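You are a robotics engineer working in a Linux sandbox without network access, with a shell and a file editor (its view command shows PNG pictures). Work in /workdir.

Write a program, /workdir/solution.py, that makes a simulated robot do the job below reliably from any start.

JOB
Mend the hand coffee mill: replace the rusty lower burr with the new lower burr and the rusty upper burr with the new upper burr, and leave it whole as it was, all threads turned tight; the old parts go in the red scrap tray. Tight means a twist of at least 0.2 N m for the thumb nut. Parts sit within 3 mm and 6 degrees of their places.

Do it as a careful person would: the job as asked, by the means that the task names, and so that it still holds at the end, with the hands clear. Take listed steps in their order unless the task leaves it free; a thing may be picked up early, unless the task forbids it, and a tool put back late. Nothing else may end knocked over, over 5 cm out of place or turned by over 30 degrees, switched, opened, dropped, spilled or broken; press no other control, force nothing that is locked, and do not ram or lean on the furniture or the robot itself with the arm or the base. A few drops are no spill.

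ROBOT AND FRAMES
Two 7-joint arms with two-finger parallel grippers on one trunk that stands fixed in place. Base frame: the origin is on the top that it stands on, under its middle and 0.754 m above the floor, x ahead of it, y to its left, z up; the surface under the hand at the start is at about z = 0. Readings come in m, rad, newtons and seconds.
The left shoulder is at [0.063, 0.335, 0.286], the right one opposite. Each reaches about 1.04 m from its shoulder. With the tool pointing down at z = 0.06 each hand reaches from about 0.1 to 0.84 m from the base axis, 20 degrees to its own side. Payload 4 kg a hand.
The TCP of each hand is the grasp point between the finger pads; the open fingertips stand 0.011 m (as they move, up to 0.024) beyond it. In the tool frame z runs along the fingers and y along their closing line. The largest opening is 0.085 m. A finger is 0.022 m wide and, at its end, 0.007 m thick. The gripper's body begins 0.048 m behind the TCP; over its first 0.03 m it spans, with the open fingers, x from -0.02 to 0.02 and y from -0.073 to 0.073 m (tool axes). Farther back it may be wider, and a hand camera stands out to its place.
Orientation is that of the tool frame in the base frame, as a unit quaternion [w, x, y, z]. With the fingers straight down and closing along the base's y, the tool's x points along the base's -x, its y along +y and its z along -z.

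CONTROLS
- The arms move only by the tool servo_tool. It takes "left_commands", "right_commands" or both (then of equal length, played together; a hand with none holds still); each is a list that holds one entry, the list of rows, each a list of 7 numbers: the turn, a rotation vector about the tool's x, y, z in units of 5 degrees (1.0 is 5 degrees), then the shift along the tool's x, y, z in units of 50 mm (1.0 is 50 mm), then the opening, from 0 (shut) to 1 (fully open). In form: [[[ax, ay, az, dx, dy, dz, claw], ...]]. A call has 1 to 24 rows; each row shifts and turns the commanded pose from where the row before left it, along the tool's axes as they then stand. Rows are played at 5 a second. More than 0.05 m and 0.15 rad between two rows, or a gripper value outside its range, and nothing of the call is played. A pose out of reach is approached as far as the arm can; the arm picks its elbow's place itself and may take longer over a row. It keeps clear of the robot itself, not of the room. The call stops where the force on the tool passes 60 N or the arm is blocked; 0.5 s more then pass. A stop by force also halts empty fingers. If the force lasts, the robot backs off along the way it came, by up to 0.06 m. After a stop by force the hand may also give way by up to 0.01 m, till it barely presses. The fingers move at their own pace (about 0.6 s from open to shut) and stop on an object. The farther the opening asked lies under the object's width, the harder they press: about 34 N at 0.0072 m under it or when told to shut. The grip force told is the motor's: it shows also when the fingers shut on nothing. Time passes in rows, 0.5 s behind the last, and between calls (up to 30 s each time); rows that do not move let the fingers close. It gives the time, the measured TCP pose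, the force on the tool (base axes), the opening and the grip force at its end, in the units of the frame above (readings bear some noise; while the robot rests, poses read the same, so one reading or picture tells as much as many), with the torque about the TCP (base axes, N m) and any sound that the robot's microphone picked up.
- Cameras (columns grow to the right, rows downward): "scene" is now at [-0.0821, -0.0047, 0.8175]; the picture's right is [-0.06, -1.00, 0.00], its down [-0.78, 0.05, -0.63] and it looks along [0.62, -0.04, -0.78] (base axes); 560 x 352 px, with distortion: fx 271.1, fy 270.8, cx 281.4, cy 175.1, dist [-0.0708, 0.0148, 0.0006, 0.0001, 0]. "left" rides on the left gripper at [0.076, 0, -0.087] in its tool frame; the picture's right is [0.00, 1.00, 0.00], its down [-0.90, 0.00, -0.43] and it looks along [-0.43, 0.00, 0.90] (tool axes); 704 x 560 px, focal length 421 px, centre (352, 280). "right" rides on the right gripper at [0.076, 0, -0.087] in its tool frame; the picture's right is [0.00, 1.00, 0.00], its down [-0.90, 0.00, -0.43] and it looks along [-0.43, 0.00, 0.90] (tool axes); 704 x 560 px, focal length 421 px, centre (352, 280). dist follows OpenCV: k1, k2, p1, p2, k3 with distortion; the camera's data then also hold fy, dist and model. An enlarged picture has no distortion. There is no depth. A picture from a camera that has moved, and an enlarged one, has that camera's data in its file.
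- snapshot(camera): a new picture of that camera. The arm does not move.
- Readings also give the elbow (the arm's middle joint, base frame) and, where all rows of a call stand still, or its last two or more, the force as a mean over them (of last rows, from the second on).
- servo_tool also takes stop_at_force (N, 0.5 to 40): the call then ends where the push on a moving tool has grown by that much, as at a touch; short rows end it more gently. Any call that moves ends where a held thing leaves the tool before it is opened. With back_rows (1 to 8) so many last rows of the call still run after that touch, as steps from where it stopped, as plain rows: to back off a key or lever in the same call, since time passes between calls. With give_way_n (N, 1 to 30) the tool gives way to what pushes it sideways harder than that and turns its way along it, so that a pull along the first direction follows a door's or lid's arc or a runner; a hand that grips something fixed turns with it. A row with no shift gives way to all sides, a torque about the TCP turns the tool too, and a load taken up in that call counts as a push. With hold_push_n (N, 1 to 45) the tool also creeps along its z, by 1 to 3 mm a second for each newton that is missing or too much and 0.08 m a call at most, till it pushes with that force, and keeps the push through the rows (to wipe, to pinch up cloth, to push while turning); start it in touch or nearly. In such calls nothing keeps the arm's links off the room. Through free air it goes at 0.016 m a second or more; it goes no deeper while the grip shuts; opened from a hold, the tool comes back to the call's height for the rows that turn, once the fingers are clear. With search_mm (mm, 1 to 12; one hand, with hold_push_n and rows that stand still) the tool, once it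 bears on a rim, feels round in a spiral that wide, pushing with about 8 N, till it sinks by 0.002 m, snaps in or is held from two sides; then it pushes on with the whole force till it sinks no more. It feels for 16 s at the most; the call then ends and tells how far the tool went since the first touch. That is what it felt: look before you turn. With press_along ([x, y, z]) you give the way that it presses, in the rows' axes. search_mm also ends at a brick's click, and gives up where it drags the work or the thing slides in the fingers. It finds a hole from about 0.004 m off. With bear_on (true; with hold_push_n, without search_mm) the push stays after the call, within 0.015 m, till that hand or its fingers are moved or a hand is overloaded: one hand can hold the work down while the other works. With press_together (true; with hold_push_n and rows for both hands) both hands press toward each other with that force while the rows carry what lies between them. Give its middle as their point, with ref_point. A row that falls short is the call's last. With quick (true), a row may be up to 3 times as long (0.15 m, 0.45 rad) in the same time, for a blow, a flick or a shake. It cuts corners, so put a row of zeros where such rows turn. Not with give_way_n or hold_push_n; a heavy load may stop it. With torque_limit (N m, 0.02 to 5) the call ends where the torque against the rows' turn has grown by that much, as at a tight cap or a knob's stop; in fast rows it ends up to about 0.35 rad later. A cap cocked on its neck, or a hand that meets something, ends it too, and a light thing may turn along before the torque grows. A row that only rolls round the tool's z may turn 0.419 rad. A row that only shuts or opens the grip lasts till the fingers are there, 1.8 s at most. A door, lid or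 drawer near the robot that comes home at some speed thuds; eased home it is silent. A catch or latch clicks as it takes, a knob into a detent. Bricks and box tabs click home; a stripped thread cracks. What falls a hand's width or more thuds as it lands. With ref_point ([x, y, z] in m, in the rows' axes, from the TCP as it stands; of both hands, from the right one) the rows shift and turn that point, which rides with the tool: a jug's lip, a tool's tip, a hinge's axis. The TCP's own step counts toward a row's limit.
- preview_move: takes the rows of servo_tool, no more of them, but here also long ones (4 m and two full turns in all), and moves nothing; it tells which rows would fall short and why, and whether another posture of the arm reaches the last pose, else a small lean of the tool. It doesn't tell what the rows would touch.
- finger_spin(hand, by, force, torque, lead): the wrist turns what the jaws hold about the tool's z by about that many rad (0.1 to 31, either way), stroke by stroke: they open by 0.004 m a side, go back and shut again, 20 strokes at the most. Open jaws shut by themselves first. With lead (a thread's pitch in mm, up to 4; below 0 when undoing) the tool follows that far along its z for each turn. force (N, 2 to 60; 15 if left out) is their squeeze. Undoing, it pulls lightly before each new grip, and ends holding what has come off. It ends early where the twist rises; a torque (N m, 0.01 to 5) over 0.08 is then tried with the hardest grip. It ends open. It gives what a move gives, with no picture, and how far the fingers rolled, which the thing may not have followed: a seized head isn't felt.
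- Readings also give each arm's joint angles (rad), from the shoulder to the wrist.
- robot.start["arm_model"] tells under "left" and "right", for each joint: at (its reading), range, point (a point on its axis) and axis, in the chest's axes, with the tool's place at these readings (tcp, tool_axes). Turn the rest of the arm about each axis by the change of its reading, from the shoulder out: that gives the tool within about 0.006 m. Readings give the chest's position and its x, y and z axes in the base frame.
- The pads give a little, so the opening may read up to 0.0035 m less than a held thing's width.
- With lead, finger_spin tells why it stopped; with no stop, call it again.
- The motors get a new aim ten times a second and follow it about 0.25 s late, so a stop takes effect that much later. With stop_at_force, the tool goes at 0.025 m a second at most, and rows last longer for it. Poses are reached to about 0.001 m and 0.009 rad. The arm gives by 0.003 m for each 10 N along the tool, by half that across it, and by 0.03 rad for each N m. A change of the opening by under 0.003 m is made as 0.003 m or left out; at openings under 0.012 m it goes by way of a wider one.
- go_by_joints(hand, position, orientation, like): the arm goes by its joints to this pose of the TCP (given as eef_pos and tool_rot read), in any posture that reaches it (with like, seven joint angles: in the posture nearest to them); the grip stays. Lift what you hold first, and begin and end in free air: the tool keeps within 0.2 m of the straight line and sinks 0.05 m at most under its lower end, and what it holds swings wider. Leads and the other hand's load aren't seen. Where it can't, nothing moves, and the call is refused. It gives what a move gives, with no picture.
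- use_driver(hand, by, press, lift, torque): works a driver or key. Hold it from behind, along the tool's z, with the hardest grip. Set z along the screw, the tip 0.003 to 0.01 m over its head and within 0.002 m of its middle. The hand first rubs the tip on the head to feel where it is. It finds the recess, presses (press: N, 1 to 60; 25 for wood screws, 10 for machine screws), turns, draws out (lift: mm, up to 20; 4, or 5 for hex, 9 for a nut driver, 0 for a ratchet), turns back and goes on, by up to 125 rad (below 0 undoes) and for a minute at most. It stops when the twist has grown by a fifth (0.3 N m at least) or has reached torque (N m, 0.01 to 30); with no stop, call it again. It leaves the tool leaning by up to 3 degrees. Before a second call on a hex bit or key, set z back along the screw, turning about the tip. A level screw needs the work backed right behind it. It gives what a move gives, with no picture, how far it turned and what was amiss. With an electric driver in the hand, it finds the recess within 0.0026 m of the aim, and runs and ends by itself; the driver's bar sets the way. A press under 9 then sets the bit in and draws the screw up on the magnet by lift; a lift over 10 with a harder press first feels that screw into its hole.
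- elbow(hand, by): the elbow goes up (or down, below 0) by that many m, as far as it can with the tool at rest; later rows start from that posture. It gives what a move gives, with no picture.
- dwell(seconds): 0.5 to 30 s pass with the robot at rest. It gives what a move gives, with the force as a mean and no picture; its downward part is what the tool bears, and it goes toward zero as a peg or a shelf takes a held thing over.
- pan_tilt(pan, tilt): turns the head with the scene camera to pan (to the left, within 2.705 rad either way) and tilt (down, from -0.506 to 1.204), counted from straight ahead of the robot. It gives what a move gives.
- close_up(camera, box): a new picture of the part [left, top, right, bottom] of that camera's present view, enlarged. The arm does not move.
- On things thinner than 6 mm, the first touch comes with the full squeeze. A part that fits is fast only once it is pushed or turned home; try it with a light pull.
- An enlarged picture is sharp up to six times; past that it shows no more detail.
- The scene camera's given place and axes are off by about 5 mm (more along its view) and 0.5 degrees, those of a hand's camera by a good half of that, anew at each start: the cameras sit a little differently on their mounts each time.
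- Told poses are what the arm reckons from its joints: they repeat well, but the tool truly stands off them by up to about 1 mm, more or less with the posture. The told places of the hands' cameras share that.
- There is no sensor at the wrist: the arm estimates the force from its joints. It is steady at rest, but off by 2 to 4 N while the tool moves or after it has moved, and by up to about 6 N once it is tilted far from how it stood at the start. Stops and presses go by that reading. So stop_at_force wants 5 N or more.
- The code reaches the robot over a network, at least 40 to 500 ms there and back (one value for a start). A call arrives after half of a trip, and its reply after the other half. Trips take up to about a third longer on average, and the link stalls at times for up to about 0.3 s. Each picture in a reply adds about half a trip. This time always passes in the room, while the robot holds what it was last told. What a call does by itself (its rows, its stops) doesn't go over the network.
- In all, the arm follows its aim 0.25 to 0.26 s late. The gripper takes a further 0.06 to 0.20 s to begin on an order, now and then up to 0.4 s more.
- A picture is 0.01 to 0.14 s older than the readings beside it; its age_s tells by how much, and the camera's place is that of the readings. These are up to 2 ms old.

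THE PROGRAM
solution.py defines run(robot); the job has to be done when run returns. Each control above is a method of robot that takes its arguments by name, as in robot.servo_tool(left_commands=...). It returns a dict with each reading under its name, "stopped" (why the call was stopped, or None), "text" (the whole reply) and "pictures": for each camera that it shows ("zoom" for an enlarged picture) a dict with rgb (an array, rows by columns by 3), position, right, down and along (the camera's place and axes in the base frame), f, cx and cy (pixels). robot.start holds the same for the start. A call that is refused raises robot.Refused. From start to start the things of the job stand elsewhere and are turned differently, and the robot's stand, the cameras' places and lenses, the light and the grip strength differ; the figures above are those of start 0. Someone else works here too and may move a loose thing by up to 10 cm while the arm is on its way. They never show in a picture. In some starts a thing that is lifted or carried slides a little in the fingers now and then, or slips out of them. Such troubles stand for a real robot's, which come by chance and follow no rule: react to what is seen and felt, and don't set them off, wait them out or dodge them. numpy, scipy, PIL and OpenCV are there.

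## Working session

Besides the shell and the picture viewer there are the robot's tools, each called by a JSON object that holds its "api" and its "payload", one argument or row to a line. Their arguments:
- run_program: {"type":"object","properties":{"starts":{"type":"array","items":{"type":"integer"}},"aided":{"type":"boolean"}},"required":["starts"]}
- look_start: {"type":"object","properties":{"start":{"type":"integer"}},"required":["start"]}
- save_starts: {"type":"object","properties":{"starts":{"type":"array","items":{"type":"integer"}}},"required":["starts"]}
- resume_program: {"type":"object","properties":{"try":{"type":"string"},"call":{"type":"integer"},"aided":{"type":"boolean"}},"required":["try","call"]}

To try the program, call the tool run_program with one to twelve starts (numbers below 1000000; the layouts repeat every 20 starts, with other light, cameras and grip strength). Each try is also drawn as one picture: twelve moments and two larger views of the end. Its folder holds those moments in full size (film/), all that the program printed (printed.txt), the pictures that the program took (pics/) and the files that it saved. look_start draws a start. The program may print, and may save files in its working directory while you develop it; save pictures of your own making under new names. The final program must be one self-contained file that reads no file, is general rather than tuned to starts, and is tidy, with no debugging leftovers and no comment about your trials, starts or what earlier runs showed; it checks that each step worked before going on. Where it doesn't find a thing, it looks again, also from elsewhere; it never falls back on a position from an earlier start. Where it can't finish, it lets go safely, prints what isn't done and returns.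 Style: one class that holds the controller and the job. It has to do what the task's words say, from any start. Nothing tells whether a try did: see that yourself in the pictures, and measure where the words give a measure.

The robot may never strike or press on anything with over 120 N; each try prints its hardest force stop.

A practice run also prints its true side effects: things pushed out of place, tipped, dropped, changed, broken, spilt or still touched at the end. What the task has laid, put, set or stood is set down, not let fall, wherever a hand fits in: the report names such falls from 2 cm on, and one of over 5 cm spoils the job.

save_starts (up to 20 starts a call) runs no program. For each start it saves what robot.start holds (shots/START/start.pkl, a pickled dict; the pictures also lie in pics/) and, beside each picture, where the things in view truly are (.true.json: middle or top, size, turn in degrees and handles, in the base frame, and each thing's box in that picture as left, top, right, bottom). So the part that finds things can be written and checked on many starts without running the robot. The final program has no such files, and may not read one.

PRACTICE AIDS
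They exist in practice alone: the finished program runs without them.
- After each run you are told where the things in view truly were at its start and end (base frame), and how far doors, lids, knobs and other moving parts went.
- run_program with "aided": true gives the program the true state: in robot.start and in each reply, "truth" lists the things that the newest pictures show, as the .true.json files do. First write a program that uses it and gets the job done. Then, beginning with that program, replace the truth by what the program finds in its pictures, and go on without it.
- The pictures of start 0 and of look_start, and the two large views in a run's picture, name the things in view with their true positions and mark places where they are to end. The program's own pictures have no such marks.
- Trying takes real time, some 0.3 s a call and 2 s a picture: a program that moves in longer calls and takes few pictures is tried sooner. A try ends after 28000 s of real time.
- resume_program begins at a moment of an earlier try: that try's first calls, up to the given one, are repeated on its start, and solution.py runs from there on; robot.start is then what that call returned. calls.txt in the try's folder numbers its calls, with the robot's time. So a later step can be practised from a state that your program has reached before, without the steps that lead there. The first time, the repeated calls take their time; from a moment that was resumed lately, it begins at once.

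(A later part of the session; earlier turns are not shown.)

{"api": "run_program", "payload": {
  "starts": [0,1,2,3,5,7,8,9,10,11,12,13],
  "aided": true
}}

```text
start 0: the program ran to its end; ended at 479 s after 191 calls; force stops 0; side effects: mill nut is still touched; picture: runs/022_start0/film.png
truly, at the start (base frame, m): new lower burr middle [0.486, -0.175, 0.019], turned 176.0 degrees; new upper burr middle [0.545, -0.25, 0.023], turned 90.0 degrees; burr housing middle [0.505, 0.02, 0.139], turned 90.0 degrees; bean hopper middle [0.505, 0.02, 0.191], turned 90.0 degrees; mill crank middle [0.505, 0.064, 0.246], turned 90.0 degrees; thumb nut middle [0.505, 0.02, 0.247], turned 90.0 degrees; rusty upper burr middle [0.505, 0.02, 0.14], turned 90.0 degrees; mill scrap top [0.545, 0.275, 0.016], turned 90.0 degrees; coffee mill leaflet middle [0.175, 0.02, 0.133], turned 90.0 degrees; coffee mill base middle [0.508, 0.02, 0.131], turned 90.0 degrees
truly, at the end (base frame, m): new lower burr middle [0.486, -0.175, 0.019], turned 176.0 degrees; new upper burr middle [0.545, -0.25, 0.023], turned 90.0 degrees; burr housing middle [0.505, 0.02, 0.139], turned 90.0 degrees; bean hopper middle [0.506, 0.019, 0.191], turned 90.0 degrees; mill crank middle [0.384, -0.217, 0.033], turned 91.0 degrees; thumb nut middle [0.511, 0.007, 0.277], turned -161.0 degrees; rusty upper burr middle [0.505, 0.02, 0.14], turned 90.0 degrees; mill scrap top [0.545, 0.275, 0.016], turned 90.0 degrees; coffee mill base middle [0.508, 0.02, 0.131], turned 90.0 degrees; oak work board middle [0.48, 0.02, 0.006], turned 90.0 degrees; red scrap tray middle [0.545, 0.275, 0.025], turned 90.0 degrees; coffee mill leaflet middle [0.175, 0.02, 0.133], turned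 90.0 degrees
NUT -1 98 none
NUT 0 108  TRUE [0.49, 0.028, 0.192] [0.176, 0.209] yaw 64.0 tilt 129
NUT 1 133  TRUE [0.49, 0.028, 0.192] [0.176, 0.209] yaw 64.0 tilt 130
FISHED 155 0.0272  TRUE [0.49, 0.027, 0.279] [0.262, 0.297] yaw 65.0 tilt 129
NUT 2 148  TRUE [0.509, 0.033, 0.19] [0.172, 0.208] yaw -19.0 tilt 90
FISHED 71 0.0276  TRUE [0.51, 0.032, 0.275] [0.256, 0.293] yaw -19.0 tilt 90
NUT 3 159  TRUE [0.51, 0.036, 0.191] [0.171, 0.211] yaw 38.0 tilt 132
FISHED 73 0.0272  TRUE [0.51, 0.036, 0.277] [0.258, 0.297] yaw 37.0 tilt 132
NUT 4 172  TRUE [0.503, 0.006, 0.192] [0.172, 0.211] yaw -7.0 tilt 90
FISHED -91 0.0288  TRUE [0.505, 0.005, 0.277] [0.257, 0.296] yaw -8.0 tilt 90
NUT 5 183  TRUE [0.51, 0.007, 0.19] [0.172, 0.209] yaw -161.0 tilt 89
FISHED -64 0.0288  TRUE [0.511, 0.007, 0.277] [0.258, 0.295] yaw -161.0 tilt 90

start 1: the program ran to its end; ended at 466 s after 197 calls; force stops 0; side effects: none; picture: runs/022_start1/film.png
truly, at the start (base frame, m): new lower burr middle [0.674, -0.278, 0.013], turned -77.0 degrees; new upper burr middle [0.595, -0.3, 0.023], turned 90.0 degrees; burr housing middle [0.555, -0.03, 0.139], turned 90.0 degrees; bean hopper middle [0.555, -0.03, 0.191], turned 90.0 degrees; mill crank middle [0.555, 0.014, 0.246], turned 90.0 degrees; thumb nut middle [0.555, -0.03, 0.247], turned 90.0 degrees; mill scrap top [0.595, 0.225, 0.016], turned 90.0 degrees; coffee mill leaflet middle [0.225, -0.03, 0.133], turned 90.0 degrees; coffee mill base middle [0.558, -0.03, 0.131], turned 90.0 degrees; oak work board middle [0.53, -0.03, 0.006], turned 90.0 degrees
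truly, at the end (base frame, m): new lower burr middle [0.674, -0.278, 0.013], turned -77.0 degrees; new upper burr middle [0.595, -0.3, 0.023], turned 90.0 degrees; burr housing middle [0.554, -0.031, 0.139], turned 91.0 degrees; bean hopper middle [0.553, -0.031, 0.191], turned 91.0 degrees; mill crank middle [0.475, -0.265, 0.033], turned 90.0 degrees; thumb nut middle [0.535, -0.028, 0.192], turned -82.0 degrees; rusty upper burr middle [0.555, -0.03, 0.14], turned 90.0 degrees; mill scrap top [0.595, 0.225, 0.016], turned 90.0 degrees; coffee mill base middle [0.558, -0.03, 0.131], turned 90.0 degrees; oak work board middle [0.53, -0.03, 0.006], turned 90.0 degrees; red scrap tray middle [0.595, 0.225, 0.025], turned 90.0 degrees; coffee mill leaflet middle [0.225, -0.03, 0.133], turned 90.0 degrees
NUT -1 98 none
NUT 0 108  TRUE [0.57, -0.04, 0.192] [0.173, 0.211] yaw 37.0 tilt 139
NUT 1 133  TRUE [0.57, -0.04, 0.192] [0.173, 0.211] yaw 37.0 tilt 139
FISHED -30 0.0268  TRUE [0.57, -0.039, 0.278] [0.258, 0.297] yaw 38.0 tilt 138
NUT 2 150  TRUE [0.541, -0.041, 0.192] [0.176, 0.209] yaw 33.0 tilt 135
FISHED -139 0.0272  TRUE [0.542, -0.041, 0.277] [0.26, 0.293] yaw 35.0 tilt 136
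NUT 3 161  TRUE [0.554, -0.047, 0.191] [0.17, 0.212] yaw 28.0 tilt 129
FISHED -90 0.0281  TRUE [0.555, -0.047, 0.277] [0.256, 0.298] yaw 28.0 tilt 127
NUT 4 174  TRUE [0.545, -0.043, 0.193] [0.173, 0.212] yaw 21.0 tilt 131
FISHED -124 0.0272  TRUE [0.545, -0.044, 0.279] [0.259, 0.298] yaw 19.0 tilt 130
NUT 5 185  TRUE [0.537, -0.023, 0.195] [0.182, 0.209] yaw 133.0 tilt 13
Mishap the fingers did not close on the thumb nut
LEFT  TRUE [0.535, -0.028, 0.192] [0.172, 0.213] yaw -82.0 tilt 52  TRUE [0.553, -0.031, 0.191] [0.164, 0.218] yaw 91.0 tilt 0

start 2: the program ran to its end; ended at 406 s after 203 calls; force stops 0; side effects: none; picture: runs/022_start2/film.png
truly, at the start (base frame, m): new lower burr middle [0.711, -0.258, 0.007], turned 14.0 degrees; new upper burr middle [0.595, -0.3, 0.023], turned 90.0 degrees; burr housing middle [0.555, -0.03, 0.139], turned 90.0 degrees; bean hopper middle [0.555, -0.03, 0.191], turned 90.0 degrees; mill crank middle [0.555, 0.014, 0.246], turned 90.0 degrees; thumb nut middle [0.555, -0.03, 0.247], turned 90.0 degrees; mill scrap top [0.595, 0.225, 0.016], turned 90.0 degrees; coffee mill leaflet middle [0.225, -0.03, 0.133], turned 90.0 degrees; coffee mill base middle [0.558, -0.03, 0.131], turned 90.0 degrees; oak work board middle [0.53, -0.03, 0.006], turned 90.0 degrees; icing tip middle [0.18, -0.33, 0.019], turned 99.0 degrees; red scrap tray middle [0.595, 0.225, 0.025], turned 90.0 degrees
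truly, at the end (base frame, m): new lower burr middle [0.711, -0.258, 0.007], turned 14.0 degrees; new upper burr middle [0.595, -0.3, 0.023], turned 90.0 degrees; burr housing middle [0.557, -0.03, 0.139], turned 90.0 degrees; bean hopper middle [0.558, -0.029, 0.191], turned 90.0 degrees; mill crank middle [0.475, -0.266, 0.033], turned 91.0 degrees; thumb nut middle [0.573, -0.022, 0.196], turned 13.0 degrees; rusty upper burr middle [0.555, -0.03, 0.14], turned 90.0 degrees; mill scrap top [0.595, 0.225, 0.016], turned 90.0 degrees; coffee mill base middle [0.558, -0.03, 0.131], turned 90.0 degrees; oak work board middle [0.53, -0.03, 0.006], turned 90.0 degrees; red scrap tray middle [0.595, 0.225, 0.025], turned 90.0 degrees; coffee mill leaflet middle [0.225, -0.03, 0.133], turned 90.0 degrees
NUT -1 104 none
NUT 0 114  TRUE [0.571, -0.026, 0.197] [0.18, 0.215] yaw -51.0 tilt 71
NUT 1 139  TRUE [0.571, -0.026, 0.197] [0.18, 0.214] yaw -51.0 tilt 71
Mishap the fingers did not close on the thumb nut
LEFT  TRUE [0.575, -0.025, 0.198] [0.177, 0.219] yaw 23.0 tilt 109  TRUE [0.557, -0.03, 0.191] [0.164, 0.218] yaw 90.0 tilt 0
NUT 2 152  TRUE [0.575, -0.025, 0.198] [0.177, 0.219] yaw 23.0 tilt 109
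Mishap the fingers did not close on the thumb nut
LEFT  TRUE [0.574, -0.024, 0.196] [0.175, 0.218] yaw 10.0 tilt 103  TRUE [0.558, -0.03, 0.191] [0.164, 0.218] yaw 90.0 tilt 0
NUT 3 165  TRUE [0.574, -0.024, 0.196] [0.175, 0.218] yaw 10.0 tilt 103
Mishap the fingers did not close on the thumb nut
LEFT  TRUE [0.573, -0.022, 0.196] [0.175, 0.218] yaw 15.0 tilt 103  TRUE [0.558, -0.029, 0.191] [0.164, 0.218] yaw 90.0 tilt 0
NUT 4 178  TRUE [0.573, -0.022, 0.196] [0.175, 0.218] yaw 15.0 tilt 103
Mishap the fingers did not close on the thumb nut
LEFT  TRUE [0.573, -0.021, 0.196] [0.175, 0.217] yaw 18.0 tilt 100  TRUE [0.558, -0.029, 0.191] [0.164, 0.218] yaw 90.0 tilt 0
NUT 5 191  TRUE [0.573, -0.021, 0.196] [0.175, 0.217] yaw 18.0 tilt 100
Mishap the fingers did not close on the thumb nut
LEFT  TRUE [0.573, -0.022, 0.196] [0.175, 0.217] yaw 13.0 tilt 97  TRUE [0.558, -0.029, 0.191] [0.164, 0.218] yaw 90.0 tilt 0

start 3: the program ran to its end; ended at 398 s after 196 calls; force stops 0; side effects: mill nut is still touched; picture: runs/022_start3/film.png
truly, at the start (base frame, m): new lower burr middle [0.518, -0.26, 0.019], turned -31.0 degrees; new upper burr middle [0.595, -0.3, 0.023], turned 90.0 degrees; burr housing middle [0.555, -0.03, 0.139], turned 90.0 degrees; bean hopper middle [0.555, -0.03, 0.191], turned 90.0 degrees; mill crank middle [0.555, 0.014, 0.246], turned 90.0 degrees; thumb nut middle [0.555, -0.03, 0.247], turned 90.0 degrees; mill scrap top [0.595, 0.225, 0.016], turned 90.0 degrees; coffee mill leaflet middle [0.225, -0.03, 0.133], turned 90.0 degrees; coffee mill base middle [0.558, -0.03, 0.131], turned 90.0 degrees; oak work board middle [0.53, -0.03, 0.006], turned 90.0 degrees; red scrap tray middle [0.595, 0.225,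 0.025], turned 90.0 degrees
truly, at the end (base frame, m): new lower burr middle [0.518, -0.26, 0.019], turned -31.0 degrees; new upper burr middle [0.595, -0.3, 0.023], turned 90.0 degrees; burr housing middle [0.555, -0.032, 0.139], turned 91.0 degrees; bean hopper middle [0.556, -0.033, 0.191], turned 90.0 degrees; mill crank middle [0.435, -0.265, 0.033], turned 90.0 degrees; thumb nut middle [0.568, -0.037, 0.274], turned 70.0 degrees; rusty upper burr middle [0.555, -0.03, 0.14], turned 90.0 degrees; mill scrap top [0.595, 0.225, 0.016], turned 90.0 degrees; coffee mill base middle [0.558, -0.03, 0.131], turned 90.0 degrees; oak work board middle [0.53, -0.03, 0.006], turned 90.0 degrees; red scrap tray middle [0.595, 0.225, 0.025], turned 90.0 degrees; coffee mill leaflet middle [0.225, -0.03, 0.133], turned 90.0 degrees
NUT -1 102 none
NUT 0 112  TRUE [0.544, -0.022, 0.191] [0.175, 0.208] yaw 54.0 tilt 90
NUT 1 137  TRUE [0.544, -0.022, 0.191] [0.175, 0.208] yaw 53.0 tilt 90
FISHED 149 0.0279  TRUE [0.543, -0.022, 0.277] [0.26, 0.293] yaw 56.0 tilt 90
NUT 2 152  TRUE [0.549, -0.017, 0.189] [0.17, 0.209] yaw 23.0 tilt 90
FISHED 112 0.0276  TRUE [0.549, -0.017, 0.273] [0.254, 0.293] yaw 23.0 tilt 90
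NUT 3 165  TRUE [0.557, -0.047, 0.197] [0.179, 0.215] yaw -112.0 tilt 65
Mishap the fingers did not close on the thumb nut
LEFT  TRUE [0.559, -0.049, 0.196] [0.178, 0.215] yaw -109.0 tilt 73  TRUE [0.555, -0.033, 0.191] [0.164, 0.218] yaw 91.0 tilt 0
NUT 4 176  TRUE [0.559, -0.049, 0.196] [0.178, 0.215] yaw -109.0 tilt 73
FISHED -75 0.0181  TRUE [0.56, -0.05, 0.285] [0.266, 0.303] yaw -71.0 tilt 91
NUT 5 187  TRUE [0.567, -0.037, 0.191] [0.174, 0.207] yaw 68.0 tilt 90
FISHED -33 0.0283  TRUE [0.568, -0.037, 0.274] [0.257, 0.291] yaw 70.0 tilt 88

start 5: the program ran to its end; ended at 696 s after 289 calls; force stops 0; side effects: mill nut is still touched; picture: runs/022_start5/film.png
truly, at the start (base frame, m): new lower burr middle [0.564, -0.226, 0.019], turned 166.0 degrees; new upper burr middle [0.595, -0.3, 0.023], turned 90.0 degrees; burr housing middle [0.555, -0.03, 0.139], turned 90.0 degrees; bean hopper middle [0.555, -0.03, 0.191], turned 90.0 degrees; mill crank middle [0.555, 0.014, 0.246], turned 90.0 degrees; thumb nut middle [0.555, -0.03, 0.247], turned 90.0 degrees; rusty upper burr middle [0.555, -0.03, 0.14], turned 90.0 degrees; mill scrap top [0.595, 0.225, 0.016], turned 90.0 degrees; coffee mill leaflet middle [0.225, -0.03, 0.133], turned 90.0 degrees
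truly, at the end (base frame, m): new lower burr middle [0.564, -0.226, 0.019], turned 166.0 degrees; new upper burr middle [0.595, -0.3, 0.023], turned 90.0 degrees; burr housing middle [0.557, -0.03, 0.139], turned 90.0 degrees; bean hopper middle [0.557, -0.031, 0.191], turned 90.0 degrees; mill crank middle [0.454, -0.267, 0.033], turned 91.0 degrees; thumb nut middle [0.563, -0.045, 0.277], turned 127.0 degrees; rusty upper burr middle [0.555, -0.03, 0.14], turned 90.0 degrees; mill scrap top [0.595, 0.225, 0.016], turned 90.0 degrees; coffee mill base middle [0.558, -0.03, 0.131], turned 90.0 degrees; oak work board middle [0.53, -0.03, 0.006], turned 90.0 degrees; red scrap tray middle [0.595, 0.225, 0.025], turned 90.0 degrees; coffee mill leaflet middle [0.225, -0.03, 0.133], turned 90.0 degrees
NUT -1 98 none
NUT 0 108  TRUE [0.573, -0.029, 0.192] [0.172, 0.212] yaw 141.0 tilt 138
NUT 1 133  TRUE [0.573, -0.029, 0.192] [0.172, 0.212] yaw 141.0 tilt 138
FISHED -4 0.0272  TRUE [0.571, -0.031, 0.277] [0.257, 0.296] yaw 142.0 tilt 137
NUT 2 148  TRUE [0.56, -0.013, 0.192] [0.173, 0.211] yaw 153.0 tilt 134
FISHED 77 0.0276  TRUE [0.559, -0.013, 0.277] [0.257, 0.297] yaw 154.0 tilt 131
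NUT 3 159  TRUE [0.527, 0.103, 0.021] [0.012, 0.03] yaw 110.0 tilt 180
LIES [163] thumb nut True 180 [526.3 102.1   7.7] lean 1.6 yaw -0.0 [(0.46, 90, -108), (0.59, 180, 0), (0.64, 0, 0)] cpu 2 TRUE [0.527, 0.103, 0.021] [0.012, 0.03] yaw 110.0 tilt 180
LIES [193] thumb nut True 180 [ 472.9 -142.6   12.8] lean 1.0 yaw 0.0 [(0.5, 90, -108), (0.62, 0, 0), (0.62, 180, 0)] cpu 2 TRUE [0.474, -0.142, 0.021] [0.012, 0.03] yaw -120.0 tilt 180
LIES [222] thumb nut True 90 [ 493.6 -201.4   14.3] lean 0.8 yaw 115.9 [(0.7, 90, 116), (0.4, 180, 0), (0.44, 0, 0)] cpu 2 TRUE [0.495, -0.2, 0.026] [0.007, 0.045] yaw 26.0 tilt 90
LIES [246] thumb nut True 0 [ 513.9 -160.4   12.8] lean 5.1 yaw -0.1 [(0.51, 90, -115), (0.44, 180, 0), (0.71, 0, 0)] cpu 2 TRUE [0.515, -0.161, 0.021] [0.012, 0.03] yaw -39.0 tilt 0
NUT 4 266  TRUE [0.564, -0.045, 0.192] [0.172, 0.212] yaw 71.0 tilt 133
FISHED -49 0.0276  TRUE [0.565, -0.043, 0.276] [0.255, 0.297] yaw 74.0 tilt 127
NUT 5 281  TRUE [0.564, -0.045, 0.192] [0.174, 0.21] yaw 128.0 tilt 137
FISHED -62 0.0276  TRUE [0.563, -0.045, 0.277] [0.259, 0.295] yaw 127.0 tilt 133

start 7: the program ran to its end; ended at 518 s after 211 calls; force stops 1, the hardest at 60 N; side effects: none; picture: runs/022_start7/film.png
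truly, at the start (base frame, m): new lower burr middle [0.511, -0.263, 0.019], turned 19.0 degrees; new upper burr middle [0.595, -0.3, 0.023], turned 90.0 degrees; burr housing middle [0.555, -0.03, 0.139], turned 90.0 degrees; bean hopper middle [0.555, -0.03, 0.191], turned 90.0 degrees; mill crank middle [0.555, 0.014, 0.246], turned 90.0 degrees; thumb nut middle [0.555, -0.03, 0.247], turned 90.0 degrees; rusty upper burr middle [0.555, -0.03, 0.14], turned 90.0 degrees; mill scrap top [0.595, 0.225, 0.016], turned 90.0 degrees; coffee mill leaflet middle [0.225, -0.03, 0.133], turned 90.0 degrees
truly, at the end (base frame, m): new lower burr middle [0.511, -0.263, 0.019], turned 19.0 degrees; new upper burr middle [0.595, -0.3, 0.023], turned 90.0 degrees; burr housing middle [0.554, -0.03, 0.139], turned 90.0 degrees; bean hopper middle [0.555, -0.031, 0.191], turned 90.0 degrees; mill crank middle [0.435, -0.266, 0.033], turned 91.0 degrees; thumb nut middle [0.46, -0.01, 0.021], turned 114.0 degrees; rusty upper burr middle [0.555, -0.03, 0.14], turned 90.0 degrees; mill scrap top [0.595, 0.225, 0.016], turned 90.0 degrees; coffee mill base middle [0.558, -0.03, 0.131], turned 90.0 degrees; oak work board middle [0.53, -0.03, 0.006], turned 90.0 degrees; red scrap tray middle [0.595, 0.225, 0.025], turned 90.0 degrees; coffee mill leaflet middle [0.225, -0.03, 0.133], turned 90.0 degrees
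NUT -1 102 none
NUT 0 112  TRUE [0.535, -0.03, 0.198] [0.179, 0.218] yaw 156.0 tilt 128
NUT 1 137  TRUE [0.535, -0.03, 0.198] [0.179, 0.218] yaw 156.0 tilt 128
FISHED 186 0.0267  TRUE [0.534, -0.032, 0.285] [0.266, 0.303] yaw 162.0 tilt 133
NUT 2 150  TRUE [0.541, -0.032, 0.189] [0.174, 0.204] yaw 94.0 tilt 90
FISHED -177 0.0275  TRUE [0.541, -0.031, 0.274] [0.259, 0.29] yaw 95.0 tilt 90
NUT 3 163  TRUE [0.543, -0.022, 0.189] [0.173, 0.205] yaw 56.0 tilt 90
FISHED 140 0.0281  TRUE [0.543, -0.021, 0.273] [0.258, 0.289] yaw 53.0 tilt 90
NUT 4 180  TRUE [0.539, -0.027, 0.191] [0.171, 0.212] yaw -63.0 tilt 130
FISHED 164 0.0273  TRUE [0.539, -0.026, 0.278] [0.257, 0.298] yaw -62.0 tilt 130
NUT 5 193  TRUE [0.46, -0.01, 0.021] [0.012, 0.03] yaw 114.0 tilt 0
LIES [197] thumb nut True 0 [459.   -9.3  11.9] lean 1.2 yaw 0.0 [(0.48, 90, -101), (0.46, 180, 0), (0.82, 0, 0)] cpu 2 TRUE [0.46, -0.01, 0.021] [0.012, 0.03] yaw 114.0 tilt 0
Mishap the right hand did not get where it should
LEFT  TRUE [0.46, -0.01, 0.021] [0.012, 0.03] yaw 114.0 tilt 0  TRUE [0.555, -0.031, 0.191] [0.164, 0.218] yaw 90.0 tilt 0

start 8: the program ran to its end; ended at 459 s after 191 calls; force stops 0; side effects: mill nut is still touched; picture: runs/022_start8/film.png
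truly, at the start (base frame, m): new lower burr middle [0.511, -0.216, 0.019], turned 111.0 degrees; new upper burr middle [0.595, -0.25, 0.023], turned 90.0 degrees; burr housing middle [0.555, 0.02, 0.139], turned 90.0 degrees; bean hopper middle [0.555, 0.02, 0.191], turned 90.0 degrees; mill crank middle [0.555, 0.064, 0.246], turned 90.0 degrees; thumb nut middle [0.555, 0.02, 0.247], turned 90.0 degrees; mill scrap top [0.595, 0.275, 0.016], turned 90.0 degrees; coffee mill leaflet middle [0.225, 0.02, 0.133], turned 90.0 degrees; coffee mill base middle [0.558, 0.02, 0.131], turned 90.0 degrees; red scrap tray middle [0.595, 0.275, 0.025], turned 90.0 degrees; oak work board middle [0.53, 0.02, 0.006], turned 90.0 degrees
truly, at the end (base frame, m): new lower burr middle [0.511, -0.216, 0.019], turned 112.0 degrees; new upper burr middle [0.595, -0.25, 0.023], turned 90.0 degrees; burr housing middle [0.556, 0.019, 0.139], turned 90.0 degrees; bean hopper middle [0.557, 0.019, 0.191], turned 89.0 degrees; mill crank middle [0.434, -0.217, 0.033], turned 91.0 degrees; thumb nut middle [0.568, 0.02, 0.274], turned 92.0 degrees; rusty upper burr middle [0.555, 0.02, 0.14], turned 90.0 degrees; mill scrap top [0.595, 0.275, 0.016], turned 90.0 degrees; coffee mill base middle [0.558, 0.02, 0.131], turned 90.0 degrees; oak work board middle [0.53, 0.02, 0.006], turned 90.0 degrees; red scrap tray middle [0.595, 0.275, 0.025], turned 90.0 degrees; coffee mill leaflet middle [0.225, 0.02, 0.133], turned 90.0 degrees
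NUT -1 98 none
NUT 0 108  TRUE [0.572, 0.028, 0.197] [0.176, 0.217] yaw 158.0 tilt 47
NUT 1 133  TRUE [0.572, 0.028, 0.197] [0.177, 0.217] yaw 158.0 tilt 47
FISHED 28 0.0141  TRUE [0.574, 0.031, 0.286] [0.267, 0.306] yaw -160.0 tilt 91
NUT 2 146  TRUE [0.559, 0.002, 0.199] [0.186, 0.213] yaw -83.0 tilt 159
FISHED -82 0.0248  TRUE [0.558, -0.001, 0.287] [0.275, 0.299] yaw -65.0 tilt 166
NUT 3 157  TRUE [0.569, 0.02, 0.19] [0.176, 0.204] yaw -87.0 tilt 90
FISHED -3 0.028  TRUE [0.568, 0.019, 0.275] [0.261, 0.289] yaw -89.0 tilt 90
NUT 4 170  TRUE [0.569, 0.018, 0.19] [0.172, 0.209] yaw -99.0 tilt 90
FISHED -11 0.028  TRUE [0.568, 0.017, 0.274] [0.255, 0.293] yaw -99.0 tilt 90
NUT 5 183  TRUE [0.569, 0.021, 0.188] [0.174, 0.203] yaw 92.0 tilt 90
FISHED 4 0.028  TRUE [0.568, 0.02, 0.274] [0.259, 0.289] yaw 92.0 tilt 90

start 9: the program ran to its end; ended at 583 s after 288 calls; force stops 0; side effects: none; picture: runs/022_start9/film.png
truly, at the start (base frame, m): new lower burr middle [0.618, -0.226, 0.019], turned -94.0 degrees; new upper burr middle [0.595, -0.3, 0.023], turned 90.0 degrees; burr housing middle [0.555, -0.03, 0.139], turned 90.0 degrees; bean hopper middle [0.555, -0.03, 0.191], turned 90.0 degrees; mill crank middle [0.555, 0.014, 0.246], turned 90.0 degrees; thumb nut middle [0.555, -0.03, 0.247], turned 90.0 degrees; mill scrap top [0.595, 0.225, 0.016], turned 90.0 degrees; coffee mill leaflet middle [0.225, -0.03, 0.133], turned 90.0 degrees; coffee mill base middle [0.558, -0.03, 0.131], turned 90.0 degrees; oak work board middle [0.53, -0.03, 0.006], turned 90.0 degrees
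truly, at the end (base frame, m): new lower burr middle [0.618, -0.226, 0.019], turned -93.0 degrees; new upper burr middle [0.595, -0.3, 0.023], turned 90.0 degrees; burr housing middle [0.555, -0.032, 0.139], turned 91.0 degrees; bean hopper middle [0.554, -0.033, 0.191], turned 91.0 degrees; mill crank middle [0.475, -0.265, 0.033], turned 90.0 degrees; thumb nut middle [0.554, -0.05, 0.196], turned -70.0 degrees; rusty upper burr middle [0.555, -0.03, 0.14], turned 90.0 degrees; mill scrap top [0.595, 0.225, 0.016], turned 90.0 degrees; coffee mill base middle [0.557, -0.03, 0.131], turned 90.0 degrees; oak work board middle [0.53, -0.03, 0.006], turned 90.0 degrees; red scrap tray middle [0.595, 0.225, 0.025], turned 90.0 degrees; coffee mill leaflet middle [0.225, -0.03, 0.133], turned 90.0 degrees
NUT -1 98 none
NUT 0 108  TRUE [0.688, 0.095, 0.009] [0.0, 0.018] yaw -122.0 tilt 180
LIES [112] thumb nut True 180 [685.6  95.1   3.3] lean 3.4 yaw -0.0 [(0.46, 90, -180), (0.57, 180, 0), (0.62, 0, 0)] cpu 3 TRUE [0.688, 0.095, 0.009] [0.0, 0.018] yaw -122.0 tilt 180
Mishap: the right hand did not get where it should.
Mishap: the right hand did not get where it should.
Mishap: the right hand did not get where it should.
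LIES [161] thumb nut True 90 [ 489.3 -222.1   10.9] lean 0.3 yaw 112.7 [(0.69, 90, 113), (0.39, 180, 0), (0.39, 0, 0)] cpu 3 TRUE [0.489, -0.224, 0.026] [0.008, 0.044] yaw 22.0 tilt 90
LIES [185] thumb nut True 0 [ 471.7 -160.5   11.3] lean 1.8 yaw -0.0 [(0.47, 90, -115), (0.38, 180, 0), (0.56, 0, 0)] cpu 2 TRUE [0.473, -0.161, 0.021] [0.012, 0.03] yaw -47.0 tilt 0
NUT 1 201  TRUE [0.569, -0.029, 0.191] [0.172, 0.21] yaw -83.0 tilt 90
NUT 2 226  TRUE [0.569, -0.029, 0.191] [0.172, 0.21] yaw -83.0 tilt 90
FISHED -1 0.0281  TRUE [0.569, -0.03, 0.276] [0.257, 0.295] yaw -88.0 tilt 90
NUT 3 239  TRUE [0.549, -0.048, 0.197] [0.18, 0.214] yaw 158.0 tilt 53
Mishap the fingers did not close on the thumb nut
LEFT  TRUE [0.55, -0.049, 0.198] [0.182, 0.214] yaw -43.0 tilt 100  TRUE [0.555, -0.032, 0.191] [0.164, 0.218] yaw 91.0 tilt 0
NUT 4 250  TRUE [0.55, -0.049, 0.198] [0.182, 0.214] yaw -43.0 tilt 100
Mishap the fingers did not close on the thumb nut
LEFT  TRUE [0.553, -0.05, 0.197] [0.178, 0.215] yaw -79.0 tilt 100  TRUE [0.555, -0.032, 0.191] [0.164, 0.218] yaw 91.0 tilt 0
NUT 5 261  TRUE [0.553, -0.05, 0.197] [0.178, 0.215] yaw -79.0 tilt 100
Mishap the fingers did not close on the thumb nut
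LEFT  TRUE [0.554, -0.05, 0.196] [0.179, 0.214] yaw -70.0 tilt 100  TRUE [0.554, -0.033, 0.191] [0.164, 0.218] yaw 91.0 tilt 0

start 10: the program ran to its end; ended at 431 s after 199 calls; force stops 0; side effects: mill nut is still touched; picture: runs/022_start10/film.png
truly, at the start (base frame, m): new lower burr middle [0.557, -0.223, 0.019], turned -89.0 degrees; new upper burr middle [0.595, -0.3, 0.023], turned 90.0 degrees; burr housing middle [0.555, -0.03, 0.139], turned 90.0 degrees; bean hopper middle [0.555, -0.03, 0.191], turned 90.0 degrees; mill crank middle [0.555, 0.014, 0.246], turned 90.0 degrees; thumb nut middle [0.555, -0.03, 0.247], turned 90.0 degrees; rusty upper burr middle [0.555, -0.03, 0.14], turned 90.0 degrees; mill scrap top [0.595, 0.225, 0.016], turned 90.0 degrees; coffee mill leaflet middle [0.225, -0.03, 0.133], turned 90.0 degrees
truly, at the end (base frame, m): new lower burr middle [0.557, -0.223, 0.019], turned -89.0 degrees; new upper burr middle [0.595, -0.3, 0.023], turned 90.0 degrees; burr housing middle [0.556, -0.031, 0.139], turned 90.0 degrees; bean hopper middle [0.557, -0.032, 0.191], turned 90.0 degrees; mill crank middle [0.456, -0.265, 0.033], turned 91.0 degrees; thumb nut middle [0.571, -0.041, 0.285], turned 139.0 degrees; rusty upper burr middle [0.555, -0.03, 0.14], turned 90.0 degrees; mill scrap top [0.595, 0.225, 0.016], turned 90.0 degrees; coffee mill base middle [0.558, -0.03, 0.131], turned 90.0 degrees; oak work board middle [0.53, -0.03, 0.006], turned 90.0 degrees; red scrap tray middle [0.595, 0.225, 0.025], turned 90.0 degrees; coffee mill leaflet middle [0.225, -0.03, 0.133], turned 90.0 degrees
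NUT -1 101 none
NUT 0 111  TRUE [0.542, -0.047, 0.199] [0.18, 0.218] yaw -50.0 tilt 132
NUT 1 136  TRUE [0.542, -0.047, 0.199] [0.18, 0.218] yaw -50.0 tilt 132
Mishap the fingers did not close on the thumb nut
LEFT  TRUE [0.545, -0.047, 0.196] [0.176, 0.216] yaw -104.0 tilt 93  TRUE [0.554, -0.033, 0.191] [0.164, 0.218] yaw 91.0 tilt 0
NUT 2 147  TRUE [0.545, -0.047, 0.196] [0.176, 0.216] yaw -104.0 tilt 93
FISHED -129 0.0188  TRUE [0.544, -0.046, 0.285] [0.265, 0.304] yaw -112.0 tilt 90
NUT 3 160  TRUE [0.568, -0.04, 0.195] [0.174, 0.215] yaw 157.0 tilt 51
Mishap the fingers did not close on the thumb nut
LEFT  TRUE [0.569, -0.037, 0.195] [0.177, 0.213] yaw 171.0 tilt 85  TRUE [0.557, -0.032, 0.191] [0.164, 0.218] yaw 90.0 tilt 0
NUT 4 175  TRUE [0.569, -0.037, 0.195] [0.177, 0.213] yaw 171.0 tilt 85
Mishap the fingers did not close on the thumb nut
LEFT  TRUE [0.573, -0.039, 0.197] [0.177, 0.217] yaw 167.0 tilt 105  TRUE [0.557, -0.032, 0.191] [0.164, 0.218] yaw 89.0 tilt 0
NUT 5 190  TRUE [0.573, -0.039, 0.197] [0.177, 0.217] yaw 167.0 tilt 105
FISHED -32 0.0184  TRUE [0.571, -0.042, 0.285] [0.266, 0.303] yaw 139.0 tilt 91

start 11: the program ran to its end; ended at 457 s after 191 calls; force stops 0; side effects: none; picture: runs/022_start11/film.png
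truly, at the start (base frame, m): new lower burr middle [0.66, -0.156, 0.015], turned -21.0 degrees; new upper burr middle [0.595, -0.3, 0.023], turned 90.0 degrees; burr housing middle [0.555, -0.03, 0.139], turned 90.0 degrees; bean hopper middle [0.555, -0.03, 0.191], turned 90.0 degrees; mill crank middle [0.555, 0.014, 0.246], turned 90.0 degrees; thumb nut middle [0.555, -0.03, 0.247], turned 90.0 degrees; mill scrap top [0.595, 0.225, 0.016], turned 90.0 degrees; coffee mill leaflet middle [0.225, -0.03, 0.133], turned 90.0 degrees; coffee mill base middle [0.558, -0.03, 0.131], turned 90.0 degrees
truly, at the end (base frame, m): new lower burr middle [0.66, -0.156, 0.015], turned -21.0 degrees; new upper burr middle [0.595, -0.3, 0.023], turned 90.0 degrees; burr housing middle [0.555, -0.031, 0.139], turned 91.0 degrees; bean hopper middle [0.556, -0.031, 0.191], turned 91.0 degrees; mill crank middle [0.475, -0.267, 0.033], turned 90.0 degrees; thumb nut middle [0.575, -0.026, 0.199], turned -156.0 degrees; rusty upper burr middle [0.555, -0.03, 0.14], turned 90.0 degrees; mill scrap top [0.595, 0.225, 0.016], turned 90.0 degrees; coffee mill base middle [0.558, -0.03, 0.131], turned 90.0 degrees; oak work board middle [0.53, -0.03, 0.006], turned 90.0 degrees; red scrap tray middle [0.595, 0.225, 0.025], turned 90.0 degrees; coffee mill leaflet middle [0.225, -0.03, 0.133], turned 90.0 degrees
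NUT -1 98 none
NUT 0 108  TRUE [0.542, -0.044, 0.194] [0.183, 0.205] yaw 37.0 tilt 7
NUT 1 133  TRUE [0.542, -0.044, 0.194] [0.183, 0.205] yaw 36.0 tilt 8
FISHED -136 0.0248  TRUE [0.54, -0.045, 0.279] [0.267, 0.291] yaw 42.0 tilt 9
NUT 2 144  TRUE [0.544, -0.046, 0.195] [0.18, 0.21] yaw 45.0 tilt 24
FISHED -125 0.0251  TRUE [0.543, -0.047, 0.282] [0.268, 0.296] yaw 41.0 tilt 21
NUT 3 155  TRUE [0.556, -0.05, 0.196] [0.176, 0.215] yaw 67.0 tilt 64
Mishap the fingers did not close on the thumb nut
LEFT  TRUE [0.555, -0.05, 0.197] [0.178, 0.216] yaw 73.0 tilt 101  TRUE [0.554, -0.033, 0.191] [0.164, 0.218] yaw 91.0 tilt 0
NUT 4 166  TRUE [0.555, -0.05, 0.197] [0.178, 0.216] yaw 73.0 tilt 101
FISHED -96 0.0183  TRUE [0.552, -0.05, 0.283] [0.266, 0.301] yaw 70.0 tilt 91
NUT 5 179  TRUE [0.576, -0.026, 0.2] [0.183, 0.217] yaw 162.0 tilt 129
Mishap the fingers did not close on the thumb nut
LEFT  TRUE [0.575, -0.026, 0.199] [0.178, 0.22] yaw -156.0 tilt 101  TRUE [0.556, -0.031, 0.191] [0.164, 0.218] yaw 91.0 tilt 0

start 12: the program ran to its end; ended at 427 s after 194 calls; force stops 0; side effects: mill nut is still touched; picture: runs/022_start12/film.png
truly, at the start (base frame, m): new lower burr middle [0.622, -0.18, 0.013], turned 97.0 degrees; new upper burr middle [0.545, -0.25, 0.023], turned 90.0 degrees; burr housing middle [0.505, 0.02, 0.139], turned 90.0 degrees; bean hopper middle [0.505, 0.02, 0.191], turned 90.0 degrees; mill crank middle [0.505, 0.064, 0.246], turned 90.0 degrees; thumb nut middle [0.505, 0.02, 0.247], turned 90.0 degrees; rusty upper burr middle [0.505, 0.02, 0.14], turned 90.0 degrees; mill scrap top [0.545, 0.275, 0.016], turned 90.0 degrees; coffee mill leaflet middle [0.175, 0.02, 0.133], turned 90.0 degrees; coffee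 mill base middle [0.508, 0.02, 0.131], turned 90.0 degrees; red scrap tray middle [0.545, 0.275, 0.025], turned 90.0 degrees; oak work board middle [0.48, 0.02, 0.006], turned 90.0 degrees
truly, at the end (base frame, m): new lower burr middle [0.622, -0.18, 0.013], turned 97.0 degrees; new upper burr middle [0.545, -0.25, 0.023], turned 90.0 degrees; burr housing middle [0.506, 0.019, 0.139], turned 90.0 degrees; bean hopper middle [0.507, 0.018, 0.191], turned 90.0 degrees; mill crank middle [0.425, -0.215, 0.033], turned 91.0 degrees; thumb nut middle [0.525, 0.01, 0.286], turned 167.0 degrees; rusty upper burr middle [0.505, 0.02, 0.14], turned 90.0 degrees; mill scrap top [0.545, 0.275, 0.016], turned 90.0 degrees; coffee mill base middle [0.508, 0.02, 0.131], turned 90.0 degrees; oak work board middle [0.48, 0.02, 0.006], turned 90.0 degrees; red scrap tray middle [0.545, 0.275, 0.025], turned 90.0 degrees; coffee mill leaflet middle [0.175, 0.02, 0.133], turned 90.0 degrees
NUT -1 98 none
NUT 0 108  TRUE [0.511, 0.0, 0.198] [0.177, 0.219] yaw -2.0 tilt 128
NUT 1 133  TRUE [0.511, 0.0, 0.198] [0.177, 0.219] yaw -2.0 tilt 128
FISHED -76 0.0276  TRUE [0.511, 0.0, 0.285] [0.264, 0.306] yaw -3.0 tilt 130
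NUT 2 144  TRUE [0.514, 0.004, 0.196] [0.176, 0.215] yaw -30.0 tilt 110
FISHED -55 0.0284  TRUE [0.512, 0.008, 0.277] [0.259, 0.294] yaw 31.0 tilt 90
NUT 3 157  TRUE [0.522, 0.02, 0.192] [0.172, 0.212] yaw -36.0 tilt 132
FISHED 5 0.0272  TRUE [0.521, 0.021, 0.277] [0.257, 0.298] yaw -35.0 tilt 131
NUT 4 170  TRUE [0.517, 0.013, 0.194] [0.175, 0.213] yaw -115.0 tilt 90
FISHED -34 0.0281  TRUE [0.516, 0.012, 0.28] [0.261, 0.298] yaw -116.0 tilt 90
NUT 5 185  TRUE [0.523, 0.014, 0.194] [0.18, 0.209] yaw 157.0 tilt 24
FISHED -24 0.014  TRUE [0.525, 0.01, 0.286] [0.269, 0.303] yaw 167.0 tilt 91

start 13: the program ran to its end; ended at 454 s after 202 calls; force stops 0; side effects: mill nut is still touched; picture: runs/022_start13/film.png
truly, at the start (base frame, m): new lower burr middle [0.542, -0.219, 0.019], turned 175.0 degrees; new upper burr middle [0.595, -0.3, 0.023], turned 90.0 degrees; burr housing middle [0.555, -0.03, 0.139], turned 90.0 degrees; bean hopper middle [0.555, -0.03, 0.191], turned 90.0 degrees; mill crank middle [0.555, 0.014, 0.246], turned 90.0 degrees; thumb nut middle [0.555, -0.03, 0.247], turned 90.0 degrees; mill scrap top [0.595, 0.225, 0.016], turned 90.0 degrees; coffee mill leaflet middle [0.225, -0.03, 0.133], turned 90.0 degrees
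truly, at the end (base frame, m): new lower burr middle [0.542, -0.219, 0.019], turned 175.0 degrees; new upper burr middle [0.595, -0.3, 0.023], turned 90.0 degrees; burr housing middle [0.554, -0.031, 0.139], turned 90.0 degrees; bean hopper middle [0.554, -0.03, 0.191], turned 90.0 degrees; mill crank middle [0.435, -0.267, 0.033], turned 91.0 degrees; thumb nut middle [0.539, -0.02, 0.279], turned -134.0 degrees; rusty upper burr middle [0.555, -0.03, 0.14], turned 90.0 degrees; mill scrap top [0.595, 0.225, 0.016], turned 90.0 degrees; coffee mill base middle [0.558, -0.03, 0.131], turned 90.0 degrees; oak work board middle [0.53, -0.03, 0.006], turned 90.0 degrees; red scrap tray middle [0.595, 0.225, 0.025], turned 90.0 degrees; coffee mill leaflet middle [0.225, -0.03, 0.133], turned 90.0 degrees
NUT -1 100 none
NUT 0 110  TRUE [0.546, -0.049, 0.199] [0.179, 0.22] yaw -48.0 tilt 133
NUT 1 135  TRUE [0.546, -0.049, 0.199] [0.179, 0.219] yaw -48.0 tilt 133
FISHED -119 0.0272  TRUE [0.545, -0.049, 0.285] [0.265, 0.306] yaw -48.0 tilt 133
NUT 2 148  TRUE [0.556, -0.013, 0.196] [0.176, 0.215] yaw -3.0 tilt 48
FISHED 79 0.0272  TRUE [0.558, -0.013, 0.28] [0.26, 0.3] yaw -6.0 tilt 50
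NUT 3 159  TRUE [0.565, 0.082, 0.021] [0.012, 0.03] yaw 8.0 tilt 0
LIES [163] thumb nut True 0 [563.8  83.4  10.2] lean 2.9 yaw -0.0 [(0.35, 180, 0), (0.47, 90, -10), (0.55, 0, 0)] cpu 2 TRUE [0.565, 0.082, 0.021] [0.012, 0.03] yaw 8.0 tilt 0
NUT 4 178  TRUE [0.539, -0.025, 0.192] [0.172, 0.212] yaw 119.0 tilt 131
FISHED 162 0.0268  TRUE [0.538, -0.024, 0.277] [0.257, 0.297] yaw 120.0 tilt 133
NUT 5 193  TRUE [0.539, -0.019, 0.194] [0.184, 0.204] yaw -134.0 tilt 3
FISHED 148 0.0264  TRUE [0.539, -0.02, 0.279] [0.269, 0.289] yaw -134.0 tilt 3
```

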